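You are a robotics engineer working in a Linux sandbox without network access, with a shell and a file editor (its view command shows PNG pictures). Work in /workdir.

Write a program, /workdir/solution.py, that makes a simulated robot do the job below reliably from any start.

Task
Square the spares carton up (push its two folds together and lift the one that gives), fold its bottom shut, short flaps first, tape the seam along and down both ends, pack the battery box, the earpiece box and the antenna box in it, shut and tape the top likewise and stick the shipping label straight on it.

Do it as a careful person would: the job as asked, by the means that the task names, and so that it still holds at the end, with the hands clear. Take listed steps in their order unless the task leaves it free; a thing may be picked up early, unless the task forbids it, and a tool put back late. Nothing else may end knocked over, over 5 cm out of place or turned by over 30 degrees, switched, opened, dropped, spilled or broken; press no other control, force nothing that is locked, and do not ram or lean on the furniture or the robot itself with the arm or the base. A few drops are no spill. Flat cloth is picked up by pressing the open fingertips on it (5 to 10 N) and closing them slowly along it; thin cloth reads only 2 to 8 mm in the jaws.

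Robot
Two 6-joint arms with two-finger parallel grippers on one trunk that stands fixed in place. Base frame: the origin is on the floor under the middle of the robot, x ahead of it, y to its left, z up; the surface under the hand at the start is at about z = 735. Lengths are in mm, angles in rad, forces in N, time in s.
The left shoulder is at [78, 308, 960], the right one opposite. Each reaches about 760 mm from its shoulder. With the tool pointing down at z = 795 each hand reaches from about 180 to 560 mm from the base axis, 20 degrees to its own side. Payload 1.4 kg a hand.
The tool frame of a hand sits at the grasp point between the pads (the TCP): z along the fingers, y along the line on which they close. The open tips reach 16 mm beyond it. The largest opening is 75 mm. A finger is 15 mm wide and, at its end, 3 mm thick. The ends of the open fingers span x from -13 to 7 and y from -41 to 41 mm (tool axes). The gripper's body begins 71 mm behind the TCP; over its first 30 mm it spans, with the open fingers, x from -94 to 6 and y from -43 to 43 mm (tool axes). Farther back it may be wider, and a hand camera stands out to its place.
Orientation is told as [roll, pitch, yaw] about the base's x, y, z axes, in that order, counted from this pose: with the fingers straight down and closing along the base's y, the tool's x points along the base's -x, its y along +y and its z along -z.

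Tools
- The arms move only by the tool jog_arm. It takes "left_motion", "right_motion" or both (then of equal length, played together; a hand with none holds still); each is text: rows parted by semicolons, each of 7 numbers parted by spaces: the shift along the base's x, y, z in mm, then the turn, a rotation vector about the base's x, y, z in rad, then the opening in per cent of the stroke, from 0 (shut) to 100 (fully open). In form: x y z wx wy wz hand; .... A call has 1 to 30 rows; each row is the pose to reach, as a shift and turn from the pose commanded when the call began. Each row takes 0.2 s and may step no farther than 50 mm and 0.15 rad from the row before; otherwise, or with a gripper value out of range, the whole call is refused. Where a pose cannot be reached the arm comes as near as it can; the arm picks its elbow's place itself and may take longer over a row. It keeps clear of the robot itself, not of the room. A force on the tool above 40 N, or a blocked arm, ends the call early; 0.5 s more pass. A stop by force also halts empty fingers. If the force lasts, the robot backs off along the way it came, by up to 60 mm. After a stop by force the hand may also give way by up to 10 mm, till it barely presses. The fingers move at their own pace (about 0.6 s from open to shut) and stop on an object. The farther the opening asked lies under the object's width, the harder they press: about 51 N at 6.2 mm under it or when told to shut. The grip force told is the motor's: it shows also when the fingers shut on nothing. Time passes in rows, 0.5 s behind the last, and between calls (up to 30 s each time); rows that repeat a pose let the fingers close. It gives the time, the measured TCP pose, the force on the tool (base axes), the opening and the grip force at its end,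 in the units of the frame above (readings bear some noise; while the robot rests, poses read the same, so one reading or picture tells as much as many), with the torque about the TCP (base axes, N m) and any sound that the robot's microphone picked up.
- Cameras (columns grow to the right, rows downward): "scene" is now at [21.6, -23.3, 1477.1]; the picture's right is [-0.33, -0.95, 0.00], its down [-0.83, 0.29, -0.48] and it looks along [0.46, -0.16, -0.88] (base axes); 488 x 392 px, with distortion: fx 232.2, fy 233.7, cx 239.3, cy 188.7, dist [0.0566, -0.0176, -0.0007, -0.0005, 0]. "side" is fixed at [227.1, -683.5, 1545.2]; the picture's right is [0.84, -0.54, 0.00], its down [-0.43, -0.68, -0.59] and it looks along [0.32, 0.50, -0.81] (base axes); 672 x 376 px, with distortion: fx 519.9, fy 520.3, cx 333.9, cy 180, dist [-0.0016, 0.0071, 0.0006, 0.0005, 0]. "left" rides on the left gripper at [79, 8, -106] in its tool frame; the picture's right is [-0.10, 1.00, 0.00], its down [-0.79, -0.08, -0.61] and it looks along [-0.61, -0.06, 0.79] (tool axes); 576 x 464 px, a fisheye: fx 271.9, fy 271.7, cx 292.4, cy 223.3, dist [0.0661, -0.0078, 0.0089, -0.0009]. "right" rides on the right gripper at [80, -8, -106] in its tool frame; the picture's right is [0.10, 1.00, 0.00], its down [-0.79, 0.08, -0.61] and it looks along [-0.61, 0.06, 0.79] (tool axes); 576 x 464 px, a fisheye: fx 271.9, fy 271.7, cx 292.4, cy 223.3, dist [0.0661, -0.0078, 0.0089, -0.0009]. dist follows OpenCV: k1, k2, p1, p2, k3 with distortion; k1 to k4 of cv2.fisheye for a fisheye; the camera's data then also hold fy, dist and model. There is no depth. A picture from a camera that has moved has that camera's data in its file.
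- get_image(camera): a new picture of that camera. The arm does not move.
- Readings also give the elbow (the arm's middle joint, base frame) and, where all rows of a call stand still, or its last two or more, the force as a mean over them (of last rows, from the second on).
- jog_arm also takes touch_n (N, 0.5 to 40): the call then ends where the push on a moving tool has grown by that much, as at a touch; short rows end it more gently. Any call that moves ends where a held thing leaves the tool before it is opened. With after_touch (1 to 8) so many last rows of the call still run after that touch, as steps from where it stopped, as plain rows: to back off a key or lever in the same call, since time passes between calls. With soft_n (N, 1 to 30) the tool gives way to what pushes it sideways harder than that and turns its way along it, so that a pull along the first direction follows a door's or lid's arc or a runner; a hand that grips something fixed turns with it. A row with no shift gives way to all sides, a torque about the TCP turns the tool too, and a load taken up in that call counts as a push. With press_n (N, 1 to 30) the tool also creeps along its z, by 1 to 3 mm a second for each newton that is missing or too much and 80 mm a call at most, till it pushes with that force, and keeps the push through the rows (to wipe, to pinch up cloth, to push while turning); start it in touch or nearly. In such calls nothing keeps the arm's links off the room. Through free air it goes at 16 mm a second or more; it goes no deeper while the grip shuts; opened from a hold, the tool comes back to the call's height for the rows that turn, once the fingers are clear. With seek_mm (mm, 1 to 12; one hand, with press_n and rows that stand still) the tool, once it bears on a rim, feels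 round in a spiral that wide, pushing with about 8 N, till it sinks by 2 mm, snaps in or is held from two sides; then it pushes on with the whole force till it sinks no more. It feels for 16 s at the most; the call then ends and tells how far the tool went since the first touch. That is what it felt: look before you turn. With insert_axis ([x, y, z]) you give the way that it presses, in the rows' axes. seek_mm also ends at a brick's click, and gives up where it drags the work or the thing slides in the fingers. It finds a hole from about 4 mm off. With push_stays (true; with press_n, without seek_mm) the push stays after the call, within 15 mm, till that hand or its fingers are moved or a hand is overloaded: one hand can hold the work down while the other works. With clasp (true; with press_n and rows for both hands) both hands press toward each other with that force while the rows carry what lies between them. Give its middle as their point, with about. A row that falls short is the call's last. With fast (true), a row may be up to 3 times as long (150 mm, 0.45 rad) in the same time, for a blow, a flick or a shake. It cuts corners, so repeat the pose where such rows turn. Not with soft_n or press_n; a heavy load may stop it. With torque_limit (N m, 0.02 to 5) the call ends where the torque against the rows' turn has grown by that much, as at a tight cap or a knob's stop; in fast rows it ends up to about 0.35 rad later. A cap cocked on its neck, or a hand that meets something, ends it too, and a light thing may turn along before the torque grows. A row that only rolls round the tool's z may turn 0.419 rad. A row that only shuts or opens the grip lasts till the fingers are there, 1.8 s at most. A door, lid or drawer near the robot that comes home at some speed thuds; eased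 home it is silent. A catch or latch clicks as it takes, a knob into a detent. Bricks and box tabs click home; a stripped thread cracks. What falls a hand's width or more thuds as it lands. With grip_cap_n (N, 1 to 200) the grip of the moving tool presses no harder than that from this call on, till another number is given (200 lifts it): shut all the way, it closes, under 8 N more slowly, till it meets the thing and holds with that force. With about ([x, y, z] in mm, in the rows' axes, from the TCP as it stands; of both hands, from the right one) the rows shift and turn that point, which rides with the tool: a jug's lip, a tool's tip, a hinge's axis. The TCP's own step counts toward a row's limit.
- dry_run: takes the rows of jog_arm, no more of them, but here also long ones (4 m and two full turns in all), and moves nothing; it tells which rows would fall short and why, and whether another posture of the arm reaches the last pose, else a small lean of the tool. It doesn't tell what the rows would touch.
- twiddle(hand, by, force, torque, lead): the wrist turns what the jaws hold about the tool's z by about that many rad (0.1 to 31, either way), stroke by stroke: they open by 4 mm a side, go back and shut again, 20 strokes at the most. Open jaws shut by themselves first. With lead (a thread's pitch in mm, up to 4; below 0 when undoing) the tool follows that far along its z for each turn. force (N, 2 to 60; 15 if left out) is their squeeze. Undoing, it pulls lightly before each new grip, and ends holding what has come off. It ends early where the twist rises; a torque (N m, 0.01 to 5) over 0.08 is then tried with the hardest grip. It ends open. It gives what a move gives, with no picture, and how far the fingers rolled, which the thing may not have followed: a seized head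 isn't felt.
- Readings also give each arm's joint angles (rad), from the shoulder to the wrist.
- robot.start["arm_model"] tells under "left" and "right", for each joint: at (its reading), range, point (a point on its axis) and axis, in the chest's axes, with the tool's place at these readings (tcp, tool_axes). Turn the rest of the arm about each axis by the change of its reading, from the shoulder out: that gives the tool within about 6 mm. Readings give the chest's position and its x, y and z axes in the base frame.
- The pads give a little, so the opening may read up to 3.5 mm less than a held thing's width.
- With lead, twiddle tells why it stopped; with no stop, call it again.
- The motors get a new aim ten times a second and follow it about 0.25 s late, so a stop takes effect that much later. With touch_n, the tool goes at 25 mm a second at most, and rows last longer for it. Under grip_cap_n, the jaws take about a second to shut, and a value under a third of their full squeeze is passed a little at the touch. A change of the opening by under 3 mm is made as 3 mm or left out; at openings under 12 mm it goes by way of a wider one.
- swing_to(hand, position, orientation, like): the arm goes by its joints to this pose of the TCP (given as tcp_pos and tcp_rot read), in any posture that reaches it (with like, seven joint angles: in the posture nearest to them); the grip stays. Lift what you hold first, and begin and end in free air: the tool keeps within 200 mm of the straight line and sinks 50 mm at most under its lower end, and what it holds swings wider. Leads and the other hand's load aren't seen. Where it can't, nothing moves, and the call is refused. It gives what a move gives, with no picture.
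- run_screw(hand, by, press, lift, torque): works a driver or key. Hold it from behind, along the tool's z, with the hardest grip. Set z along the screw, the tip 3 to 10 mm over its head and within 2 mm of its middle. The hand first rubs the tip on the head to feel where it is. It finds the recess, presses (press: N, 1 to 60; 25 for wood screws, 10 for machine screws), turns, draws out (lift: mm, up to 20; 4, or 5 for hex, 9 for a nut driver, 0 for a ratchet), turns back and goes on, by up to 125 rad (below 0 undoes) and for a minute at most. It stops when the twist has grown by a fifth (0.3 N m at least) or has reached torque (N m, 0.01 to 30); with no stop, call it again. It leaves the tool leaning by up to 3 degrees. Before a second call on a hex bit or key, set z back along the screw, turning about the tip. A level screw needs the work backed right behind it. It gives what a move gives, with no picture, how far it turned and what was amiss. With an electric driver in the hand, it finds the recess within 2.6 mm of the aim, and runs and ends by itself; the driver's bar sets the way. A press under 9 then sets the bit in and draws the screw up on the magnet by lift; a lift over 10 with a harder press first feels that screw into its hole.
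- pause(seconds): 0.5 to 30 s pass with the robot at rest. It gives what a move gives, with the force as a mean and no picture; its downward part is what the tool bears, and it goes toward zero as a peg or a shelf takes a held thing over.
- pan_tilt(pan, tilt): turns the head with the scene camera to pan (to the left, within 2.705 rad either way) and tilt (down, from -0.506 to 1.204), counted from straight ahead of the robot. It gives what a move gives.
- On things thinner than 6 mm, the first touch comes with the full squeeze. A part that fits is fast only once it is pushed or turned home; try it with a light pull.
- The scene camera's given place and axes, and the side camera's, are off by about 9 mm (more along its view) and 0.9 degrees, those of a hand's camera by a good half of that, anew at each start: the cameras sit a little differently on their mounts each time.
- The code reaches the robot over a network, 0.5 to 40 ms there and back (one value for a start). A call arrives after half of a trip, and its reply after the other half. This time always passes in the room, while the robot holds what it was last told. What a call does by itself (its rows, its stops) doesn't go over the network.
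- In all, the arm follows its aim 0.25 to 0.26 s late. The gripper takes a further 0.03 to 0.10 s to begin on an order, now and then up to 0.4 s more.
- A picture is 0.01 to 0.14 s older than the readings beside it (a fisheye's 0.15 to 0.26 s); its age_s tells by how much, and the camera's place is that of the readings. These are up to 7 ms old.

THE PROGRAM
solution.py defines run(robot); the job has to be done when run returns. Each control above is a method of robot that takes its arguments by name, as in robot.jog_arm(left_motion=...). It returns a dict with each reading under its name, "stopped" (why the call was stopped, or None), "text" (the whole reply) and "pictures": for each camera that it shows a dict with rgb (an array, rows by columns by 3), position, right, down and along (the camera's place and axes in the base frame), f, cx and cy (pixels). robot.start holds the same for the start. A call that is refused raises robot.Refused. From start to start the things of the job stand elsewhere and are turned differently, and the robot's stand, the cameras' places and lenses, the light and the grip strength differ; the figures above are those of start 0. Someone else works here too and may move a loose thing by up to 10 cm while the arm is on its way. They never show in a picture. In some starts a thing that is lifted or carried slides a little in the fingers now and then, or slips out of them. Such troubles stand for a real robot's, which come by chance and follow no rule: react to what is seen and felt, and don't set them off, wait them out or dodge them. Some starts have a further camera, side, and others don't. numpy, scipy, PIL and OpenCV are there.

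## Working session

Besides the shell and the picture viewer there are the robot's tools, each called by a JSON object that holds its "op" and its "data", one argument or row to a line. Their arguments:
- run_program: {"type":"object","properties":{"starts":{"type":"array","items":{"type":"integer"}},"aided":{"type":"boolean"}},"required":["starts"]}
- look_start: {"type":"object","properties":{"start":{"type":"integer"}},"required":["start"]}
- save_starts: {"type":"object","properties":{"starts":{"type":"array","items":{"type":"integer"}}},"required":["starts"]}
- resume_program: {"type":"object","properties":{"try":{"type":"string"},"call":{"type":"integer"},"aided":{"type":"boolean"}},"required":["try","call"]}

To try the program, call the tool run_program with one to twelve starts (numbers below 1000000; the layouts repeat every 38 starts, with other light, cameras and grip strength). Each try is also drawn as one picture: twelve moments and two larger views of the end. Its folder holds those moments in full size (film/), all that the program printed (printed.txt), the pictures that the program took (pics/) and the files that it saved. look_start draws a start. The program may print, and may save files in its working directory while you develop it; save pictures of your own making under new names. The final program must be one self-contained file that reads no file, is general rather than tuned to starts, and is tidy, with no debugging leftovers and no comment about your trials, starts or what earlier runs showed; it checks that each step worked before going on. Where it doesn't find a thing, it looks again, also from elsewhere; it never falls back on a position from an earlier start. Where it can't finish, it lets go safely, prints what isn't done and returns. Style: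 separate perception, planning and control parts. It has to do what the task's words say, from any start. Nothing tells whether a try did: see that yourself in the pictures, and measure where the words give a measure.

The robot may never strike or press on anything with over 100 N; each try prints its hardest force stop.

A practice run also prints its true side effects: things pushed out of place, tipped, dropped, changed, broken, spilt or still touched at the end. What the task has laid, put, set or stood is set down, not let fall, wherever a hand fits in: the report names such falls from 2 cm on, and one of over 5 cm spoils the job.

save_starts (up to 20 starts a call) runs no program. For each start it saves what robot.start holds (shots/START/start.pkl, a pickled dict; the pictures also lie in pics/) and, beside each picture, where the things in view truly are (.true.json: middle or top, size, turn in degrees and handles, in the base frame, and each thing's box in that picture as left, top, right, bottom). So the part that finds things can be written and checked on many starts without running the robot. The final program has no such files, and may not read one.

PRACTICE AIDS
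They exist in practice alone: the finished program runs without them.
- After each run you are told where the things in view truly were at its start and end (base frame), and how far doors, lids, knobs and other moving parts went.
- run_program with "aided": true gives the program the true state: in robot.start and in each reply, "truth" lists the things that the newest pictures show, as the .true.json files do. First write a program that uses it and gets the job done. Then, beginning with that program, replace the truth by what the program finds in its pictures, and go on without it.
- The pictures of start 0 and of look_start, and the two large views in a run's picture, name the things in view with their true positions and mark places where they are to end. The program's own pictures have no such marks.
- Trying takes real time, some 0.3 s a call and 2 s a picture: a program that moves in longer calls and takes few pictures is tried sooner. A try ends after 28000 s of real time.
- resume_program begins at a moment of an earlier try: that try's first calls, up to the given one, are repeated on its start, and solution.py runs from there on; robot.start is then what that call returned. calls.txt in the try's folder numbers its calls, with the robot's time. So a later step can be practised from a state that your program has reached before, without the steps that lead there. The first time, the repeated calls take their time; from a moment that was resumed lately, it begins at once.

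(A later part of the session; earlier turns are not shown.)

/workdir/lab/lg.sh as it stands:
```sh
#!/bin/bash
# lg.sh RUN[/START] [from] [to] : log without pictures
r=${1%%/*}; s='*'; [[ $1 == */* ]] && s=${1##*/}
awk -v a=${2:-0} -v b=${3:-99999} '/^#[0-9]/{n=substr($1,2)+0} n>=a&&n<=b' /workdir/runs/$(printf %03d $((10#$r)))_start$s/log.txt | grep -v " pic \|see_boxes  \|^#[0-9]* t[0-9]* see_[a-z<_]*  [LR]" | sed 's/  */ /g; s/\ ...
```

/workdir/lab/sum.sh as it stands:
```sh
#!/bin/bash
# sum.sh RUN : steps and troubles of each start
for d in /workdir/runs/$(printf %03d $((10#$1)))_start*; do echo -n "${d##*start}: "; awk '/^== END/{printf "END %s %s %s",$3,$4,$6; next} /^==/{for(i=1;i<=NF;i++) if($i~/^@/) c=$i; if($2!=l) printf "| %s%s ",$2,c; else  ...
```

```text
truly, at the start (base frame, mm): spares carton middle [443.0, -152.0, 737.0], turned -105.0 degrees; battery box middle [332.0, 86.0, 749.0], turned -59.0 degrees; spares carton inside top [400.0, -140.0, 823.0], turned -105.0 degrees; earpiece box middle [467.0, 72.0, 751.0], turned -9.0 degrees; antenna box middle [459.0, 176.0, 748.0], turned -180.0 degrees; shipping label middle [628.0, 126.0, 810.0], turned -61.0 degrees; spares carton left bottom flap middle [366.0, -94.0, 744.0], turned to 0.0 degrees (shut 90.0, open 0.0); spares carton front bottom flap middle [353.0, -127.0, 737.0], turned to 0.0 degrees (shut 90.0, open 0.0); spares carton back bottom flap middle [308.0, -291.0, 747.0], turned to 0.0 degrees (shut 90.0, open 0.0); spares carton left wall middle [452.0, -118.0, 744.0], turned to 2.0 degrees (shut 90.0, open 0.0); spares carton right bottom flap middle [302.0, -326.0, 740.0], turned to -0.0 degrees (shut 90.0, open 0.0); spares carton back wall middle [398.0, -316.0, 747.0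], turned to 178.0 degrees (shut 90.0, open 0.0); spares carton right wall middle [389.0, -350.0, 740.0], turned to 2.0 degrees (shut 90.0, open 0.0); spares carton left top flap middle [539.0, -142.0, 744.0], turned to 0.0 degrees (shut 90.0, open 0.0); spares carton front top flap middle [534.0, -177.0, 737.0], turned to 0.0 degrees (shut 90.0, open 0.0); spares carton back top flap middle [489.0, -341.0, 747.0], turned to 0.0 degrees (shut 90.0, open 0.0)
truly, at the end (base frame, mm): spares carton middle [413.0, -213.0, 890.0], turned -40.0 degrees; battery box middle [332.0, 86.0, 749.0], turned -59.0 degrees; spares carton inside top [463.0, -142.0, 934.0], turned -40.0 degrees; earpiece box middle [407.0, 141.0, 751.0], turned -38.0 degrees; antenna box middle [488.0, 218.0, 748.0], turned -179.0 degrees; shipping label middle [628.0, 126.0, 810.0], turned -61.0 degrees; spares carton left bottom flap middle [403.0, -89.0, 922.0], turned to 90.0 degrees (shut 90.0, open 0.0); spares carton back bottom flap middle [487.0, -104.0, 939.0], turned to 90.3 degrees (shut 90.0, open 0.0); spares carton front bottom flap middle [434.0, -174.0, 939.0], turned to 90.3 degrees (shut 90.0, open 0.0); red tape gun middle [519.0, -201.0, 1064.0], turned -49.0 degrees; spares carton left wall middle [376.0, -67.0, 869.0], turned to 91.8 degrees (shut 90.0, open 0.0); spares carton back wall middle [521.0, -77.0, 890.0], turned to 88.2 degrees (shut 90.0, open 0.0); spares carton right bottom flap middle [519.0, -191.0, 949.0], turned to 90.0 degrees (shut 90.0, open 0.0); spares carton left top flap middle [388.0, -77.0, 780.0], turned to -0.1 degrees (shut 90.0, open 0.0); spares carton right wall middle [559.0, -222.0, 911.0], turned to 91.8 degrees (shut 90.0, open 0.0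); spares carton back top flap middle [533.0, -88.0, 797.0], turned to 1.3 degrees (shut 90.0, open 0.0)
truly, parts that move: spares carton left bottom flap turns from 90 (shut) to 0 (open) degrees: 0 at the start, -0.4 to 147.2 on the way, 90 at the end; spares carton front bottom flap turns from 90 (shut) to 0 (open) degrees: 0 at the start, -0.2 to 90.3 on the way, 90.3 at the end; spares carton back bottom flap turns from 90 (shut) to 0 (open) degrees: 0 at the start, -10.3 to 90.3 on the way, 90.3 at the end; spares carton left wall turns from 90 (shut) to 0 (open) degrees: 2 at the start, 2 to 135 on the way, 91.8 at the end; spares carton right bottom flap turns from 90 (shut) to 0 (open) degrees: -0 at the start, -0 to 149.5 on the way, 90 at the end; spares carton back wall turns from 90 (shut) to 0 (open) degrees: 178 at the start, 45 to 178 on the way, 88.2 at the end; spares carton right wall turns from 90 (shut) to 0 (open) degrees: 2 at the start, 2 to 135 on the way, 91.8 at the end; spares carton left top flap turns from 90 (shut) to 0 (open) degrees: 0 at the start, -0.1 to 0 on the way, -0.1 at the end
#237 Trouble: the roller does not bear on the carton.
#298 Trouble: the roller does not bear on the carton.
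#360 Trouble: the roller does not bear on the carton.

start 23: the program ran to its end; ended at 1151 s after 570 calls; force stops 0; side effects: none; picture: runs/109_start23/film.png
truly, at the start (base frame, mm): spares carton middle [400.0, -95.0, 737.0], turned -90.0 degrees; battery box middle [295.0, 110.0, 749.0], turned 0.0 degrees; spares carton inside top [355.0, -95.0, 823.0], turned -90.0 degrees; earpiece box middle [443.0, 87.0, 751.0], turned -73.0 degrees; antenna box middle [368.0, 259.0, 748.0], turned 5.0 degrees; shipping label middle [550.0, 150.0, 810.0], turned -90.0 degrees; spares carton front bottom flap middle [306.0, -95.0, 737.0], turned to 0.0 degrees (shut 90.0, open 0.0); spares carton left bottom flap middle [310.0, -60.0, 744.0], turned to 0.0 degrees (shut 90.0, open 0.0); spares carton left wall middle [400.0, -60.0, 744.0], turned to 2.0 degrees (shut 90.0, open 0.0); spares carton back bottom flap middle [306.0, -265.0, 747.0], turned to 0.0 degrees (shut 90.0, open 0.0); spares carton back wall middle [400.0, -265.0, 747.0], turned to 178.0 degrees (shut 90.0, open 0.0); spares carton left top flap middle [490.0, -60.0, 744.0], turned to 0.0 degrees (shut 90.0, open 0.0); spares carton front top flap middle [494.0, -95.0, 737.0], turned to 0.0 degrees (shut 90.0, open 0.0); spares carton back top flap middle [494.0, -265.0, 747.0], turned to 0.0 degrees (shut 90.0, open 0.0); label feeder middle [576.0, 150.0, 772.0], turned -90.0 degrees; red tape gun middle [414.0, -516.0, 764.0], turned 10.0 degrees
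truly, at the end (base frame, mm): spares carton middle [541.0, -91.0, 787.0], turned -44.0 degrees; battery box middle [444.0, -200.0, 755.0], turned -44.0 degrees; spares carton inside top [480.0, -153.0, 743.0], turned -44.0 degrees; earpiece box middle [530.0, -119.0, 757.0], turned -42.0 degrees; antenna box middle [474.0, -151.0, 755.0], turned -42.0 degrees; shipping label middle [512.0, -117.0, 840.0], turned -136.0 degrees; red tape gun middle [415.0, -519.0, 764.0], turned 10.0 degrees; label feeder middle [576.0, 150.0, 772.0], turned -90.0 degrees; spares carton back wall middle [417.0, -213.0, 787.0], turned to 88.9 degrees (shut 90.0, open 0.0); spares carton back top flap middle [447.0, -182.0, 838.0], turned to 90.3 degrees (shut 90.0, open 0.0); spares carton right top flap middle [536.0, -206.0, 832.0], turned to 93.0 degrees (shut 90.0, open 0.0)
truly, parts that move: spares carton front bottom flap turns from 90 (shut) to 0 (open) degrees: 0 at the start, -0.2 to 90.3 on the way, 90 at the end; spares carton left bottom flap turns from 90 (shut) to 0 (open) degrees: 0 at the start, -1.4 to 147.4 on the way, 89.7 at the end; spares carton left wall turns from 90 (shut) to 0 (open) degrees: 2 at the start, 2 to 135 on the way, 91.1 at the end; spares carton back bottom flap turns from 90 (shut) to 0 (open) degrees: 0 at the start, -10.8 to 90.3 on the way, 90 at the end; spares carton back wall turns from 90 (shut) to 0 (open) degrees: 178 at the start, 45 to 178 on the way, 88.9 at the end; spares carton left top flap turns from 90 (shut) to 0 (open) degrees: 0 at the start, 0 to 149.7 on the way, 91.3 at the end; spares carton front top flap turns from 90 (shut) to 0 (open) degrees: 0 at the start, -2.6 to 90.4 on the way, 90.4 at the end; spares carton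 back top flap turns from 90 (shut) to 0 (open) degrees: 0 at the start, -2.7 to 90.4 on the way, 90.3 at the end
#376 Trouble: the antenna box is not between the fingers.

start 27: the program ran to its end; ended at 1080 s after 537 calls; force stops 0; side effects: none; picture: runs/109_start27/film.png
truly, at the start (base frame, mm): spares carton middle [400.0, -195.0, 737.0], turned -90.0 degrees; battery box middle [413.0, -3.0, 749.0], turned -147.0 degrees; spares carton inside top [355.0, -195.0, 823.0], turned -90.0 degrees; earpiece box middle [492.0, 173.0, 751.0], turned 6.0 degrees; antenna box middle [275.0, 130.0, 748.0], turned -44.0 degrees; shipping label middle [550.0, 50.0, 810.0], turned -90.0 degrees; spares carton left bottom flap middle [310.0, -160.0, 744.0], turned to 0.0 degrees (shut 90.0, open 0.0); spares carton front bottom flap middle [306.0, -195.0, 737.0], turned to 0.0 degrees (shut 90.0, open 0.0); spares carton left wall middle [400.0, -160.0, 744.0], turned to 2.0 degrees (shut 90.0, open 0.0); spares carton back bottom flap middle [306.0, -365.0, 747.0], turned to 0.0 degrees (shut 90.0, open 0.0); spares carton left top flap middle [490.0, -160.0, 744.0], turned to 0.0 degrees (shut 90.0, open 0.0); spares carton front top flap middle [494.0, -195.0, 737.0], turned to 0.0 degrees (shut 90.0, open 0.0); spares carton back wall middle [400.0, -365.0, 747.0], turned to 178.0 degrees (shut 90.0, open 0.0); spares carton right bottom flap middle [310.0, -400.0, 740.0], turned to -0.0 degrees (shut 90.0, open 0.0); spares carton right wall middle [400.0, -400.0, 740.0], turned to 2.0 degrees (shut 90.0, open 0.0); spares carton back top flap middle [494.0, -365.0, 747.0], turned to 0.0 degrees (shut 90.0, open 0.0)
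truly, at the end (base frame, mm): spares carton middle [542.0, -129.0, 787.0], turned -44.0 degrees; battery box middle [452.0, -244.0, 755.0], turned -44.0 degrees; spares carton inside top [482.0, -191.0, 743.0], turned -44.0 degrees; earpiece box middle [539.0, -163.0, 757.0], turned -44.0 degrees; antenna box middle [479.0, -193.0, 755.0], turned -41.0 degrees; shipping label middle [515.0, -162.0, 840.0], turned -134.0 degrees; red tape gun middle [416.0, -616.0, 764.0], turned 12.0 degrees; spares carton back wall middle [427.0, -258.0, 787.0], turned to 92.3 degrees (shut 90.0, open 0.0); spares carton back top flap middle [457.0, -227.0, 838.0], turned to 90.2 degrees (shut 90.0, open 0.0); spares carton right top flap middle [540.0, -249.0, 834.0], turned to 90.1 degrees (shut 90.0, open 0.0); spares carton right wall middle [572.0, -278.0, 787.0], turned to 87.7 degrees (shut 90.0, open 0.0); spares carton back bottom flap middle [457.0, -227.0, 737.0], turned to 90.0 degrees (shut 90.0, open 0.0)
truly, parts that move: spares carton left bottom flap turns from 90 (shut) to 0 (open) degrees: 0 at the start, -0.2 to 147.5 on the way, 89.7 at the end; spares carton front bottom flap turns from 90 (shut) to 0 (open) degrees: 0 at the start, -0.1 to 90.3 on the way, 90 at the end; spares carton left wall turns from 90 (shut) to 0 (open) degrees: 2 at the start, 2 to 131.4 on the way, 87.7 at the end; spares carton back bottom flap turns from 90 (shut) to 0 (open) degrees: 0 at the start, -10.8 to 90.3 on the way, 90 at the end; spares carton left top flap turns from 90 (shut) to 0 (open) degrees: 0 at the start, 0 to 147.6 on the way, 90 at the end; spares carton front top flap turns from 90 (shut) to 0 (open) degrees: 0 at the start, -0.7 to 90.3 on the way, 90.3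 at the end; spares carton back wall turns from 90 (shut) to 0 (open) degrees: 178 at the start, 48.6 to 178 on the way, 92.3 at the end; spares carton right bottom flap turns from 90 (shut) to 0 (open) degrees: -0 at the start, -0 to 147.9 on the way, 89.7 at the end

start 18: the program ran to its end; ended at 1411 s after 743 calls; force stops 0; side effects: none; picture: runs/109_start18/film.png
truly, at the start (base frame, mm): spares carton middle [515.0, -261.0, 737.0], turned -92.0 degrees; battery box middle [454.0, -61.0, 749.0], turned -18.0 degrees; spares carton inside top [471.0, -259.0, 823.0], turned -92.0 degrees; earpiece box middle [604.0, -65.0, 751.0], turned -56.0 degrees; antenna box middle [442.0, 84.0, 748.0], turned 110.0 degrees; shipping label middle [718.0, 52.0, 810.0], turned -73.0 degrees; spares carton left bottom flap middle [426.0, -223.0, 744.0], turned to 0.0 degrees (shut 90.0, open 0.0); spares carton front bottom flap middle [421.0, -258.0, 737.0], turned to 0.0 degrees (shut 90.0, open 0.0); spares carton left wall middle [516.0, -226.0, 744.0], turned to 2.0 degrees (shut 90.0, open 0.0); spares carton back bottom flap middle [417.0, -428.0, 747.0], turned to 0.0 degrees (shut 90.0, open 0.0); spares carton right bottom flap middle [419.0, -463.0, 740.0], turned to -0.0 degrees (shut 90.0, open 0.0); spares carton back wall middle [510.0, -430.0, 747.0], turned to 178.0 degrees (shut 90.0, open 0.0); spares carton left top flap middle [606.0, -228.0, 744.0], turned to 0.0 degrees (shut 90.0, open 0.0); spares carton front top flap middle [609.0, -263.0, 737.0], turned to 0.0 degrees (shut 90.0, open 0.0); spares carton right wall middle [509.0, -466.0, 740.0], turned to 2.0 degrees (shut 90.0, open 0.0); spares carton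 back top flap middle [604.0, -433.0, 747.0], turned to 0.0 degrees (shut 90.0, open 0.0)
truly, at the end (base frame, mm): spares carton middle [542.0, -116.0, 787.0], turned -41.0 degrees; battery box middle [455.0, -231.0, 755.0], turned -43.0 degrees; spares carton inside top [485.0, -181.0, 743.0], turned -41.0 degrees; earpiece box middle [523.0, -138.0, 755.0], turned -39.0 degrees; antenna box middle [477.0, -170.0, 755.0], turned 140.0 degrees; shipping label middle [512.0, -150.0, 840.0], turned -133.0 degrees; spares carton back wall middle [428.0, -247.0, 787.0], turned to 90.5 degrees (shut 90.0, open 0.0); spares carton back top flap middle [457.0, -215.0, 838.0], turned to 90.2 degrees (shut 90.0, open 0.0); spares carton right top flap middle [544.0, -234.0, 834.0], turned to 90.0 degrees (shut 90.0, open 0.0); red tape gun middle [619.0, -627.0, 764.0], turned 12.0 degrees; spares carton right wall middle [577.0, -263.0, 787.0], turned to 89.5 degrees (shut 90.0, open 0.0); spares carton back bottom flap middle [457.0, -215.0, 737.0], turned to 90.0 degrees (shut 90.0, open 0.0)
truly, parts that move: spares carton left bottom flap turns from 90 (shut) to 0 (open) degrees: 0 at the start, -1.5 to 144.3 on the way, 89.7 at the end; spares carton front bottom flap turns from 90 (shut) to 0 (open) degrees: 0 at the start, -0.2 to 90.3 on the way, 90 at the end; spares carton left wall turns from 90 (shut) to 0 (open) degrees: 2 at the start, 2 to 135 on the way, 89.5 at the end; spares carton back bottom flap turns from 90 (shut) to 0 (open) degrees: 0 at the start, -7.7 to 90.3 on the way, 90 at the end; spares carton right bottom flap turns from 90 (shut) to 0 (open) degrees: -0 at the start, -0 to 140 on the way, 89.7 at the end; spares carton back wall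 turns from 90 (shut) to 0 (open) degrees: 178 at the start, 45 to 178 on the way, 90.5 at the end; spares carton left top flap turns from 90 (shut) to 0 (open) degrees: 0 at the start, 0 to 139.3 on the way, 90 at the end; spares carton front top flap turns from 90 (shut) to 0 (open) degrees: 0 at the start, -3 to 90.3 on the way, 90.3 at the end
#178 Trouble: the flap is not between the fingers.

start 37: the program ran to its end; ended at 1137 s after 592 calls; force stops 0; side effects: none; picture: runs/109_start37/film.png
truly, at the start (base frame, mm): spares carton middle [340.0, -128.0, 737.0], turned -86.0 degrees; battery box middle [299.0, 106.0, 749.0], turned 27.0 degrees; spares carton inside top [296.0, -131.0, 823.0], turned -86.0 degrees; earpiece box middle [467.0, 172.0, 751.0], turned 49.0 degrees; antenna box middle [343.0, 222.0, 748.0], turned -161.0 degrees; shipping label middle [602.0, 131.0, 810.0], turned -108.0 degrees; spares carton left wall middle [338.0, -93.0, 744.0], turned to 2.0 degrees (shut 90.0, open 0.0); spares carton left bottom flap middle [248.0, -99.0, 744.0], turned to 0.0 degrees (shut 90.0, open 0.0); spares carton front bottom flap middle [247.0, -134.0, 737.0], turned to 0.0 degrees (shut 90.0, open 0.0); spares carton left top flap middle [428.0, -87.0, 744.0], turned to 0.0 degrees (shut 90.0, open 0.0); spares carton front top flap middle [434.0, -122.0, 737.0], turned to 0.0 degrees (shut 90.0, open 0.0); spares carton back wall middle [351.0, -298.0, 747.0], turned to 178.0 degrees (shut 90.0, open 0.0); spares carton back bottom flap middle [258.0, -304.0, 747.0], turned to 0.0 degrees (shut 90.0, open 0.0); spares carton back top flap middle [445.0, -292.0, 747.0], turned to 0.0 degrees (shut 90.0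, open 0.0); spares carton right wall middle [354.0, -333.0, 740.0], turned to 2.0 degrees (shut 90.0, open 0.0); spares carton right bottom flap middle [264.0, -339.0, 740.0], turned to -0.0 degrees (shut 90.0, open 0.0)
truly, at the end (base frame, mm): spares carton middle [543.0, -92.0, 787.0], turned -43.0 degrees; battery box middle [451.0, -206.0, 755.0], turned -43.0 degrees; spares carton inside top [484.0, -155.0, 743.0], turned -43.0 degrees; earpiece box middle [536.0, -127.0, 757.0], turned -38.0 degrees; antenna box middle [483.0, -158.0, 755.0], turned 139.0 degrees; shipping label middle [515.0, -123.0, 840.0], turned -134.0 degrees; red tape gun middle [458.0, -503.0, 764.0], turned 9.0 degrees; spares carton back wall middle [425.0, -220.0, 787.0], turned to 90.4 degrees (shut 90.0, open 0.0); spares carton back top flap middle [454.0, -188.0, 838.0], turned to 90.2 degrees (shut 90.0, open 0.0); spares carton right top flap middle [541.0, -210.0, 834.0], turned to 90.6 degrees (shut 90.0, open 0.0)
truly, parts that move: spares carton left wall turns from 90 (shut) to 0 (open) degrees: 2 at the start, 2 to 135 on the way, 89.6 at the end; spares carton left bottom flap turns from 90 (shut) to 0 (open) degrees: 0 at the start, -0.1 to 150.1 on the way, 89.7 at the end; spares carton front bottom flap turns from 90 (shut) to 0 (open) degrees: 0 at the start, -0.6 to 90.3 on the way, 90 at the end; spares carton left top flap turns from 90 (shut) to 0 (open) degrees: 0 at the start, -0.1 to 149.8 on the way, 90.9 at the end; spares carton front top flap turns from 90 (shut) to 0 (open) degrees: 0 at the start, -1.9 to 90.3 on the way, 90.3 at the end; spares carton back wall turns from 90 (shut) to 0 (open) degrees: 178 at the start, 45 to 178 on the way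, 90.4 at the end; spares carton back bottom flap turns from 90 (shut) to 0 (open) degrees: 0 at the start, -10.1 to 90.3 on the way, 90 at the end; spares carton back top flap turns from 90 (shut) to 0 (open) degrees: 0 at the start, -3.4 to 90.3 on the way, 90.2 at the end
#227 Trouble: the roller does not bear on the carton.

start 41: the program ran to its end; ended at 1189 s after 602 calls; force stops 0; side effects: none; picture: runs/109_start41/film.png
truly, at the start (base frame, mm): spares carton middle [537.0, -185.0, 737.0], turned -95.0 degrees; battery box middle [631.0, -2.0, 749.0], turned 3.0 degrees; spares carton inside top [492.0, -181.0, 823.0], turned -95.0 degrees; earpiece box middle [654.0, 159.0, 751.0], turned -179.0 degrees; antenna box middle [502.0, 131.0, 748.0], turned 165.0 degrees; shipping label middle [776.0, 73.0, 810.0], turned -72.0 degrees; spares carton front bottom flap middle [443.0, -177.0, 737.0], turned to 0.0 degrees (shut 90.0, open 0.0); spares carton left bottom flap middle [450.0, -142.0, 744.0], turned to 0.0 degrees (shut 90.0, open 0.0); spares carton back bottom flap middle [429.0, -346.0, 747.0], turned to 0.0 degrees (shut 90.0, open 0.0); spares carton left wall middle [540.0, -150.0, 744.0], turned to 2.0 degrees (shut 90.0, open 0.0); spares carton right bottom flap middle [430.0, -381.0, 740.0], turned to -0.0 degrees (shut 90.0, open 0.0); spares carton back wall middle [523.0, -354.0, 747.0], turned to 178.0 degrees (shut 90.0, open 0.0); spares carton right wall middle [520.0, -389.0, 740.0], turned to 2.0 degrees (shut 90.0, open 0.0); spares carton left top flap middle [630.0, -157.0, 744.0], turned to 0.0 degrees (shut 90.0, open 0.0); spares carton front top flap middle [630.0, -192.0, 737.0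], turned to 0.0 degrees (shut 90.0, open 0.0); spares carton back top flap middle [616.0, -362.0, 747.0], turned to 0.0 degrees (shut 90.0, open 0.0)
truly, at the end (base frame, mm): spares carton middle [550.0, -118.0, 787.0], turned -40.0 degrees; battery box middle [466.0, -238.0, 755.0], turned -40.0 degrees; spares carton inside top [494.0, -185.0, 743.0], turned -40.0 degrees; earpiece box middle [551.0, -155.0, 757.0], turned 140.0 degrees; antenna box middle [499.0, -193.0, 755.0], turned 140.0 degrees; shipping label middle [534.0, -159.0, 840.0], turned -132.0 degrees; spares carton back wall middle [440.0, -253.0, 787.0], turned to 90.9 degrees (shut 90.0, open 0.0); spares carton back top flap middle [468.0, -220.0, 838.0], turned to 90.2 degrees (shut 90.0, open 0.0); spares carton right top flap middle [555.0, -237.0, 834.0], turned to 90.0 degrees (shut 90.0, open 0.0); red tape gun middle [632.0, -618.0, 764.0], turned 10.0 degrees; spares carton back bottom flap middle [468.0, -220.0, 737.0], turned to 90.0 degrees (shut 90.0, open 0.0)
truly, parts that move: spares carton front bottom flap turns from 90 (shut) to 0 (open) degrees: 0 at the start, -0.4 to 90.3 on the way, 90 at the end; spares carton left bottom flap turns from 90 (shut) to 0 (open) degrees: 0 at the start, -0.6 to 145.6 on the way, 89.7 at the end; spares carton back bottom flap turns from 90 (shut) to 0 (open) degrees: 0 at the start, -10.8 to 90.3 on the way, 90 at the end; spares carton left wall turns from 90 (shut) to 0 (open) degrees: 2 at the start, 2 to 135 on the way, 89.1 at the end; spares carton right bottom flap turns from 90 (shut) to 0 (open) degrees: -0 at the start, -0 to 148.4 on the way, 89.7 at the end; spares carton back wall turns from 90 (shut) to 0 (open) degrees: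 178 at the start, 45 to 178 on the way, 90.9 at the end; spares carton right wall turns from 90 (shut) to 0 (open) degrees: 2 at the start, 2 to 135 on the way, 89.1 at the end; spares carton left top flap turns from 90 (shut) to 0 (open) degrees: 0 at the start, 0 to 145.8 on the way, 90 at the end
#589 Trouble: the right arm has no room to take the tape gun.
#590 Trouble: the right arm has no room to take the tape gun.

start 71: the program ran to its end; ended at 1154 s after 620 calls; force stops 0; side effects: none; picture: runs/109_start71/film.png
truly, at the start (base frame, mm): spares carton middle [500.0, -245.0, 737.0], turned -90.0 degrees; battery box middle [371.0, 110.0, 749.0], turned 52.0 degrees; spares carton inside top [455.0, -245.0, 823.0], turned -90.0 degrees; earpiece box middle [551.0, -76.0, 751.0], turned 65.0 degrees; antenna box middle [493.0, 76.0, 748.0], turned 120.0 degrees; shipping label middle [650.0, 0.0, 810.0], turned -90.0 degrees; spares carton left bottom flap middle [410.0, -210.0, 744.0], turned to 0.0 degrees (shut 90.0, open 0.0); spares carton front bottom flap middle [406.0, -245.0, 737.0], turned to 0.0 degrees (shut 90.0, open 0.0); spares carton back bottom flap middle [406.0, -415.0, 747.0], turned to 0.0 degrees (shut 90.0, open 0.0); spares carton left wall middle [500.0, -210.0, 744.0], turned to 2.0 degrees (shut 90.0, open 0.0); spares carton back wall middle [500.0, -415.0, 747.0], turned to 178.0 degrees (shut 90.0, open 0.0); spares carton left top flap middle [590.0, -210.0, 744.0], turned to 0.0 degrees (shut 90.0, open 0.0); spares carton front top flap middle [594.0, -245.0, 737.0], turned to 0.0 degrees (shut 90.0, open 0.0); spares carton back top flap middle [594.0, -415.0, 747.0], turned to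 0.0 degrees (shut 90.0, open 0.0)
truly, at the end (base frame, mm): spares carton middle [544.0, -134.0, 787.0], turned -44.0 degrees; battery box middle [455.0, -248.0, 755.0], turned 134.0 degrees; spares carton inside top [483.0, -197.0, 743.0], turned -44.0 degrees; earpiece box middle [522.0, -161.0, 756.0], turned 147.0 degrees; antenna box middle [483.0, -200.0, 755.0], turned 136.0 degrees; shipping label middle [514.0, -167.0, 840.0], turned -135.0 degrees; red tape gun middle [511.0, -665.0, 764.0], turned 10.0 degrees; spares carton back wall middle [428.0, -264.0, 787.0], turned to 92.3 degrees (shut 90.0, open 0.0); spares carton back top flap middle [458.0, -233.0, 838.0], turned to 90.2 degrees (shut 90.0, open 0.0); spares carton right top flap middle [541.0, -255.0, 834.0], turned to 90.0 degrees (shut 90.0, open 0.0); spares carton right wall middle [573.0, -284.0, 787.0], turned to 87.7 degrees (shut 90.0, open 0.0); spares carton back bottom flap middle [458.0, -233.0, 737.0], turned to 90.0 degrees (shut 90.0, open 0.0); spares carton left top flap middle [430.0, -143.0, 834.0], turned to 90.0 degrees (shut 90.0, open 0.0)
truly, parts that move: spares carton left bottom flap turns from 90 (shut) to 0 (open) degrees: 0 at the start, 0 to 148.4 on the way, 89.7 at the end; spares carton front bottom flap turns from 90 (shut) to 0 (open) degrees: 0 at the start, -0.6 to 90.3 on the way, 90 at the end; spares carton back bottom flap turns from 90 (shut) to 0 (open) degrees: 0 at the start, -9.8 to 90.3 on the way, 90 at the end; spares carton left wall turns from 90 (shut) to 0 (open) degrees: 2 at the start, 2 to 135 on the way, 87.7 at the end; spares carton back wall turns from 90 (shut) to 0 (open) degrees: 178 at the start, 45 to 178 on the way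, 92.3 at the end; spares carton left top flap turns from 90 (shut) to 0 (open) degrees: 0 at the start, 0 to 146.4 on the way, 90 at the end; spares carton front top flap turns from 90 (shut) to 0 (open) degrees: 0 at the start, -3.1 to 90.3 on the way, 90.3 at the end; spares carton back top flap turns from 90 (shut) to 0 (open) degrees: 0 at the start, -4.1 to 90.3 on the way, 90.2 at the end
#61 Trouble: the right arm could not be measured.

start 38: the program ran to its end; ended at 1109 s after 573 calls; force stops 0; side effects: none; picture: runs/109_start38/film.png
truly, at the start (base frame, mm): battery box middle [464.0, -25.0, 749.0], turned 2.0 degrees; spares carton inside top [455.0, -195.0, 823.0], turned -90.0 degrees; earpiece box middle [484.0, 137.0, 751.0], turned 156.0 degrees; antenna box middle [388.0, 114.0, 748.0], turned -113.0 degrees; shipping label middle [650.0, 50.0, 810.0], turned -90.0 degrees; spares carton front bottom flap middle [406.0, -195.0, 737.0], turned to 0.0 degrees (shut 90.0, open 0.0); spares carton left bottom flap middle [410.0, -160.0, 744.0], turned to 0.0 degrees (shut 90.0, open 0.0); spares carton back bottom flap middle [406.0, -365.0, 747.0], turned to 0.0 degrees (shut 90.0, open 0.0); spares carton left wall middle [500.0, -160.0, 744.0], turned to 2.0 degrees (shut 90.0, open 0.0); spares carton right bottom flap middle [410.0, -400.0, 740.0], turned to -0.0 degrees (shut 90.0, open 0.0); spares carton back wall middle [500.0, -365.0, 747.0], turned to 178.0 degrees (shut 90.0, open 0.0); spares carton right wall middle [500.0, -400.0, 740.0], turned to 2.0 degrees (shut 90.0, open 0.0); spares carton left top flap middle [590.0, -160.0, 744.0], turned to 0.0 degrees (shut 90.0, open 0.0); spares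 carton front top flap middle [594.0, -195.0, 737.0], turned to 0.0 degrees (shut 90.0, open 0.0); spares carton back top flap middle [594.0, -365.0, 747.0], turned to 0.0 degrees (shut 90.0, open 0.0); spares carton right top flap middle [590.0, -400.0, 740.0], turned to -0.0 degrees (shut 90.0, open 0.0)
truly, at the end (base frame, mm): spares carton middle [539.0, -124.0, 787.0], turned -43.0 degrees; battery box middle [450.0, -240.0, 755.0], turned -43.0 degrees; spares carton inside top [480.0, -188.0, 743.0], turned -43.0 degrees; earpiece box middle [531.0, -159.0, 757.0], turned 145.0 degrees; antenna box middle [478.0, -192.0, 755.0], turned -42.0 degrees; shipping label middle [513.0, -156.0, 840.0], turned -134.0 degrees; red tape gun middle [514.0, -621.0, 764.0], turned 11.0 degrees; spares carton back wall middle [423.0, -254.0, 787.0], turned to 91.1 degrees (shut 90.0, open 0.0); spares carton back top flap middle [452.0, -222.0, 838.0], turned to 90.3 degrees (shut 90.0, open 0.0); spares carton right top flap middle [538.0, -243.0, 833.0], turned to 91.1 degrees (shut 90.0, open 0.0); spares carton right wall middle [570.0, -272.0, 787.0], turned to 88.9 degrees (shut 90.0, open 0.0); spares carton back bottom flap middle [452.0, -222.0, 737.0], turned to 90.0 degrees (shut 90.0, open 0.0)
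truly, parts that move: spares carton front bottom flap turns from 90 (shut) to 0 (open) degrees: 0 at the start, -0.7 to 90.3 on the way, 90 at the end; spares carton left bottom flap turns from 90 (shut) to 0 (open) degrees: 0 at the start, -1 to 147.3 on the way, 89.7 at the end; spares carton back bottom flap turns from 90 (shut) to 0 (open) degrees: 0 at the start, -10.5 to 90.3 on the way, 90 at the end; spares carton left wall turns from 90 (shut) to 0 (open) degrees: 2 at the start, 2 to 133.7 on the way, 88.9 at the end; spares carton right bottom flap turns from 90 (shut) to 0 (open) degrees: -0 at the start, -0 to 144.6 on the way, 89.7 at the end; spares carton back wall turns from 90 (shut) to 0 (open) degrees: 178 at the start, 46.3 to 178 on the way, 91.1 at the end; spares carton right wall turns from 90 (shut) to 0 (open) degrees: 2 at the start, 2 to 133.7 on the way, 88.9 at the end; spares carton left top flap turns from 90 (shut) to 0 (open) degrees: 0 at the start, 0 to 147.7 on the way, 90.4 at the end

start 62: the program ran to its end; ended at 1136 s after 581 calls; force stops 0; side effects: none; picture: runs/109_start62/film.png
truly, at the start (base frame, mm): spares carton middle [450.0, -195.0, 737.0], turned -90.0 degrees; battery box middle [461.0, 121.0, 749.0], turned -107.0 degrees; spares carton inside top [405.0, -195.0, 823.0], turned -90.0 degrees; earpiece box middle [509.0, -30.0, 751.0], turned 95.0 degrees; antenna box middle [310.0, 107.0, 748.0], turned 128.0 degrees; shipping label middle [600.0, 50.0, 810.0], turned -90.0 degrees; spares carton left bottom flap middle [360.0, -160.0, 744.0], turned to 0.0 degrees (shut 90.0, open 0.0); spares carton front bottom flap middle [356.0, -195.0, 737.0], turned to 0.0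 degrees (shut 90.0, open 0.0); spares carton left wall middle [450.0, -160.0, 744.0], turned to 2.0 degrees (shut 90.0, open 0.0); spares carton back bottom flap middle [356.0, -365.0, 747.0], turned to 0.0 degrees (shut 90.0, open 0.0); spares carton back wall middle [450.0, -365.0, 747.0], turned to 178.0 degrees (shut 90.0, open 0.0); spares carton left top flap middle [540.0, -160.0, 744.0], turned to 0.0 degrees (shut 90.0, open 0.0); spares carton front top flap middle [544.0, -195.0, 737.0], turned to 0.0 degrees (shut 90.0, open 0.0); spares carton back top flap middle [544.0, -365.0, 747.0], turned to 0.0 degrees (shut 90.0, open 0.0)
truly, at the end (base frame, mm): spares carton middle [539.0, -125.0, 787.0], turned -43.0 degrees; battery box middle [447.0, -239.0, 755.0], turned -43.0 degrees; spares carton inside top [480.0, -189.0, 743.0], turned -43.0 degrees; earpiece box middle [530.0, -156.0, 757.0], turned 141.0 degrees; antenna box middle [476.0, -188.0, 755.0], turned 138.0 degrees; shipping label middle [513.0, -156.0, 840.0], turned -135.0 degrees; red tape gun middle [464.0, -615.0, 764.0], turned 9.0 degrees; spares carton back wall middle [421.0, -253.0, 787.0], turned to 90.1 degrees (shut 90.0, open 0.0); spares carton back top flap middle [450.0, -221.0, 838.0], turned to 90.2 degrees (shut 90.0, open 0.0); spares carton right top flap middle [538.0, -243.0, 834.0], turned to 90.0 degrees (shut 90.0, open 0.0); spares carton right wall middle [569.0, -272.0, 787.0], turned to 89.9 degrees (shut 90.0, open 0.0); spares carton back bottom flap middle [450.0, -221.0, 737.0], turned to 90.0 degrees (shut 90.0, open 0.0)
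truly, parts that move: spares carton left bottom flap turns from 90 (shut) to 0 (open) degrees: 0 at the start, -1.5 to 144.3 on the way, 89.7 at the end; spares carton front bottom flap turns from 90 (shut) to 0 (open) degrees: 0 at the start, -0.3 to 90.3 on the way, 90 at the end; spares carton left wall turns from 90 (shut) to 0 (open) degrees: 2 at the start, 2 to 135 on the way, 89.9 at the end; spares carton back bottom flap turns from 90 (shut) to 0 (open) degrees: 0 at the start, -9.4 to 90.3 on the way, 90 at the end; spares carton back wall turns from 90 (shut) to 0 (open) degrees: 178 at the start, 45 to 178 on the way, 90.1 at the end; spares carton left top flap turns from 90 (shut) to 0 (open) degrees: 0 at the start, 0 to 146.3 on the way, 90 at the end; spares carton front top flap turns from 90 (shut) to 0 (open) degrees: 0 at the start, -2.3 to 90.3 on the way, 90.3 at the end; spares carton back top flap turns from 90 (shut) to 0 (open) degrees: 0 at the start, -4.4 to 90.3 on the way, 90.2 at the end
#226 Trouble: the tape gun's handle is not between the fingers.
```

```bash
cd /workdir; export OMP_NUM_THREADS=1 PYTHONPATH=$PYTHONPATH:lab:tmp; cp -r src tmp/src_109; lab/sum.sh 109 | sed -E 's/( @[0-9]+)+ \|/ |/g' | cut -c1-330; python3 lab/tapes.py 109 | cut -c1-140; W=150 lab/lg.sh 109/17 212 240 | cut -c1-140
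```

```text
10: | 1@66 | 2@77 | 3@158 | 4@167 | 5@216 | 6@277 | 7@323 | 8@400 | 9@450 | 10@511 | 11@537 @547 END @549 t1058 real1247
11: | 1@66 | 2@77 | 3@158 | 4@167 | 5@216 [the tape gun's handle is not between the fingers.] | 6@301 | 7@347 | 8@424 | 9@482 | 10@545 | 11@571 @581 END @583 t1129 real1307
17: | 1@66 | 2@77 | 3@147 | 4@156 | 5@205 [the roller does not bear on the carton.] @251 @263 [the roller does not bear on the carton.] @313 @325 [the roller does not bear on the carton.] END @360 t660 real844
18: | 1@66 | 2@86 | 3@174 [the flap is not between the fingers.] | 4@213 | 5@271 | 6@332 | 7@378 | 8@584 | 9@643 | 10@704 | 11@730 @740 END @742 t1408 real1537
23: | 1@66 | 2@77 | 3@147 | 4@156 | 5@205 | 6@264 | 7@310 @331 @367 [the antenna box is not between the fingers.] | 8@405 | 9@471 | 10@531 | 11@557 @567 END @569 t1148 real1342
27: | 1@66 | 2@77 | 3@136 | 4@145 | 5@195 | 6@256 | 7@302 | 8@379 | 9@438 | 10@498 | 11@524 @534 END @536 t1077 real1288
37: | 1@66 | 2@77 | 3@136 | 4@145 | 5@194 [the roller does not bear on the carton.] | 6@316 | 7@362 | 8@439 | 9@490 | 10@553 | 11@579 @589 END @591 t1134 real1341
38: | 1@66 | 2@77 | 3@158 | 4@167 | 5@218 | 6@281 | 7@327 | 8@421 | 9@471 | 10@534 | 11@560 @570 END @572 t1106 real1321
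41: | 1@66 | 2@77 | 3@169 | 4@178 | 5@227 | 6@286 | 7@332 | 8@435 | 9@501 | 10@561 | 11@587 [the right arm has no room to take the tape gun.] @589 [the right arm has no room to take the tape gun.] @590 @599 END @601 t1186 real1362
62: | 1@66 | 2@77 | 3@154 | 4@163 | 5@212 [the tape gun's handle is not between the fingers.] | 6@309 | 7@355 | 8@432 | 9@482 | 10@542 | 11@568 @578 END @580 t1133 real1390
71: @0 [the right arm could not be measured.] | 1@93 | 2@104 | 3@192 | 4@201 | 5@250 | 6@318 | 7@364 | 8@468 | 9@518 | 10@579 | 11@607 @617 END @619 t1151 real1338
9: | 1@66 | 2@77 | 3@163 | 4@172 | 5@222 | 6@340 | 7@386 [the battery box is not between the fingers.] | 8@475 | 9@525 | 10@586 | 11@615 @625 END @627 t1194 real1475
109/10 #231 B climb 1mm 0° 4/-62 5/-38 5/-20 5/-15 | top -5..13 | down 4mm 0° 0/-23 6/-36 9/-51 11/-54  snap38 
109/10 #466 U climb 3mm 0° 3/-46 0/-34 -1/-17 0/-11 | top -6..9 | down 3mm 0° 6/-23 11/-36 12/-40 13/-42  snap41 
109/11 #257 B climb 2mm 1° 0/-51 -2/-36 -1/-15 -2/-6 | top -16..1 | down 2mm 0° -4/-22 -1/-35 1/-52 3/-54  snap41 
109/11 #498 U climb 0mm 0° -1/-41 1/-30 1/-13 0/-7 | top -23..1 | down 0mm 0° -5/-24 -1/-38 0/-43 2/-44  snap38 
109/17 #220 B climb 31mm -1° 4/-61 6/-40 5/-19 5/-15 | top -22..-14 | down 0mm 0°  !! Trouble: the roller does no
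109/17 #281 B climb 30mm -1° -4/-62 -4/-39 -4/-21 -3/-15 | top -28..-19 | down 0mm 0°  snap35 !! Trouble: the roller does no
109/17 #343 B climb 27mm 1° 12/-73 14/-52 12/-32 12/-23 | top -22..-16 | down 0mm 0°  !! Trouble: the roller does no
109/18 #287 B climb 0mm 0° -1/-43 -2/-32 -2/-9 3/1 | top -26..-1 | down 2mm 1° -12/-23 -8/-40 -1/-56 -1/-59  snap38 
109/18 #659 U climb 2mm 0° 3/-40 2/-33 1/-13 1/-9 | top -27..2 | down 2mm 0° -8/-25 -3/-39 -1/-46 -2/-46  snap38 
109/23 #220 B climb 1mm 0° 0/-61 2/-40 1/-22 2/-17 | top -6..6 | down 1mm 0° -1/-24 5/-36 7/-52 9/-56  snap38 
109/23 #487 U climb 2mm 0° 0/-44 -2/-40 -2/-19 -2/-14 | top -7..5 | down 2mm 0° 0/-22 6/-37 7/-42 7/-42  snap14 snap41 
109/27 #211 B climb 4mm 1° -2/-42 -5/-32 -5/-8 -3/0 | top -29..-1 | down 2mm 0° -17/-24 -11/-38 -6/-55 -5/-58  snap38 
109/27 #454 U climb 1mm 0° -2/-43 0/-31 -2/-12 -2/-6 | top -27..-1 | down 1mm 0° -16/-24 -11/-39 -7/-47 -6/-46  snap44 snap41 snap35 
109/37 #210 B climb 27mm 0° 3/-63 0/-45 2/-22 2/-17 | top -23..-19 | down 0mm 0°  !! Trouble: the roller does no
109/37 #273 B climb 1mm 0° -13/-58 -10/-40 -11/-14 | top -11..3 | down 0mm 0° -5/-18 2/-31 3/-49 4/-52  snap38 
109/37 #506 U climb 1mm 0° 0/-44 0/-32 0/-14 1/-9 | top -10..4 | down 1mm 0° -2/-18 3/-34 4/-40 5/-42  snap38 
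109/38 #234 B climb 13mm 3° -7/-53 -4/-52 -2/-34 -1/-12 0/-7 | top -20..0 | down 1mm 0° -4/-18 -2/-37 0/-53 1/-56  snap38 
109/38 #487 U climb 1mm 0° 2/-43 4/-35 3/-13 3/-9 | top -14..5 | down 0mm 0° -4/-22 1/-39 2/-42 3/-43  snap38 
109/41 #243 B climb 0mm 0° 6/-53 8/-37 8/-12 10/-7 | top -19..3 | down 1mm 0° -2/-20 0/-34 3/-54 4/-55  snap41 
109/41 #517 U climb 2mm 0° 1/-43 2/-37 2/-19 4/-12 | top -23..2 | down 2mm 0° -3/-23 0/-37 1/-42 3/-44  snap41 
109/62 #264 B climb 0mm 0° -7/-45 -8/-30 -5/-7 -5/-1 | top -28..2 | down 1mm 0° -13/-25 -7/-39 -4/-55 -2/-58  snap38 
109/62 #498 U climb 0mm 0° -1/-37 0/-29 -1/-11 -1/-6 | top -27..1 | down 1mm 0° -14/-25 -6/-40 -2/-46 -3/-47  snap41 snap35 
109/71 #265 B climb 27mm 10° -5/-47 -4/-48 -4/-47 1/-30 1/-21 | top -31..4 | down 0mm 0° -2/-28 2/-45 5/-60 5/-60  snap41 
109/71 #534 U climb 1mm 0° 1/-38 4/-27 3/-9 3/-3 | top -17..3 | down 1mm 0° -5/-30 -1/-44 2/-48 4/-49  snap44 snap38 
109/9 #237 B climb 1mm 0° -4/-45 -1/-32 -3/-9 -4/-2 | top -34..-3 | down 4mm 0° -20/-23 -14/-39 -11/-56 -7/-60  snap38 
109/9 #295 B climb 3mm -1° -2/-47 -6/-34 -3/-11 -4/-4 | top -33..3 | down 5mm 0° -18/-23 -11/-39 -6/-56 -4/-59  snap38 
109/9 #541 U climb 3mm 0° 0/-37 -4/-33 -4/-16 -4/-9 | top -26..2 | down 3mm 0° -12/-24 -7/-38 -6/-45 -4/-47  snap38 
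#212 t426 take_gun R[381 -673 786] F[0 -1 -5] w21.8 | 490 -177 -44.0 B sk0.0 LRFB ? ? ? ?
#213 t427 tape R[381 -673 845] F[1 2 -6] w21.8 | wall [430.0, -239.0, 871.0] -44.0
#214 t432 hold_seam L[414 -114 1021] F[0 -1 2] w75.1 | 488 -174 -44.0 B sk2.1 LRFB 89 90 53 53
#216 t434 hold_seam L[414 -118 948] F[-2 3 8] w75.1 | 488 -176 -44.0 B sk1.9 LRFB 90 90 81 82
#217 t435 hold_seam L[410 -114 933] F[0 -1 18] w75.1 | 488 -176 -44.0 B sk1.9 LRFB 90 90 90 90
#218 t442 sight R[538 -230 1168] F[-1 -1 -2] w21.8 
 ROLLER read [90.6 1. 48. ] seen [93.4 -6. 50.9] true [93.8 -3.2 49. ] [14.8 0.8 -0.1]
#221 t445 move R[591 -282 1062] F[2 0 -3] w21.8 
 aim [161.5 -54. 14. ] read [162. -2. -52.] F [0. -0. -0.] true [167. 4. -58.] [15. 3. -0.] 
#222 t446 move R[584 -278 1057] F[5 -2 -2] w21.8 
 aim [152.5 -54. 14. ] read [153. -4. -57.] F [-0. -1. 1.] true [161. 2. -64.] [15. 3. -1.] 
#223 t448 move R[570 -259 1059] F[7 -5 -3] w21.8 | 487 -174 -44.0 B sk1.9 LRFB 90 90 90 90
 aim [136.5 -52. 14. -6.5] read [121. -2. -56.] F [-5. 0. -0.] true [139. 4. -61.] [14. 3. -0.] 
#225 t449 move R[566 -252 1080] F[4 -3 -5] w21.8 | 485 -172 -44.0 B sk1.9 LRFB 90 90 90 90
 aim [136.5 -30. 15. -6.5] read [119. 1. -35.] F [-6. -1. 1.] true [136. 6. -40.] [14. 3. 1.] 
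#227 t450 move R[567 -253 1101] F[3 -4 -5] w21.8 {'heard': 'rip'} | 484 -172 -44.0 B sk1.9 LRFB 90 90 90 90
 aim [136.5 -12. 15. -6.5] read [118. -1. -14.] F [-6. -1. 1.] true [135. 5. -19.] [14. 2. 2.] rip
#229 t451 move R[566 -252 1105] F[2 -3 -6] w21.8 
 aim [136.5 -8. 15. -6.5] read [117. -1. -9.] F [-5. -1. 1.] true [134. 5. -15.] [13. 2. 1.] 
#230 t454 move R[534 -227 1124] F[2 0 -1] w21.8 | 488 -175 -44.0 B sk1.9 LRFB 90 90 90 90
 aim [119.5 17. 26. 0. 3. ] read [121. -8. 16.] F [-1. -0. -2.] true [130. -1. 13.] [27. 2. -1.] 
#231 t455 move R[534 -236 1103] F[4 -4 -1] w21.8 {'heard': 'rip'} 
 aim [115.5 17. 26. 0. 7. ] read [127. -28. -3.] F [-3. -0. -3.] true [139. -22. -6.] [27. -1. -4.] rip
#233 t456 move R[542 -227 1088] F[5 -4 -3] w21.8 | 487 -174 -44.0 B sk1.9 LRFB 90 90 90 90
 aim [115.5 17. 26. 0. 7. ] read [126. -26. -16.] F [-5. -0. -0.] true [139. -21. -21.] [27. -4. -5.] 
#235 t457 move R[543 -221 1088] F[3 -5 -4] w21.8 | 486 -174 -44.0 B sk1.9 LRFB 90 90 90 90
 aim [115.5 17. 26. 0. 7. ] read [124. -22. -15.] F [-5. 0. -0.] true [138. -17. -21.] [28. -4. -6.] 
#236 t459 move R[520 -197 1094] F[8 -4 0] w21.8 | 478 -168 -45.0 B sk1.9 LRFB 90 90 90 90
 aim [90. 17. 29.5 -0.5 7.5] read [110. -22. -3.] F [-7. -0. -1.] true [136. -14. -5.] [34. -4. -5.] 
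#237 t461 move R[483 -161 1104] F[12 -7 1] w22.0 | 464 -156 -45.0 B sk1.9 LRFB 90 90 90 90
 aim [50. 17. 35. -0.5 7.5] read [84. -23. 21.] F [-9. 0. -4.] true [132. -15. 22.] [44. -2. -8.] 
!! Trouble: the roller does not bear on the carton.
#238 t463 let_go L[413 -117 952] F[-1 1 0] w75.1 R[484 -162 1107] F[-2 -1 -7] w21.8 | 452 -152 -51.0 B sk1.9 LRFB 90 90 90 90
#239 t464 free L[412 -114 947] F[-1 1 1] w75.1 
#240 t465 free L[383 -88 969] F[2 -2 -1] w75.1 
```

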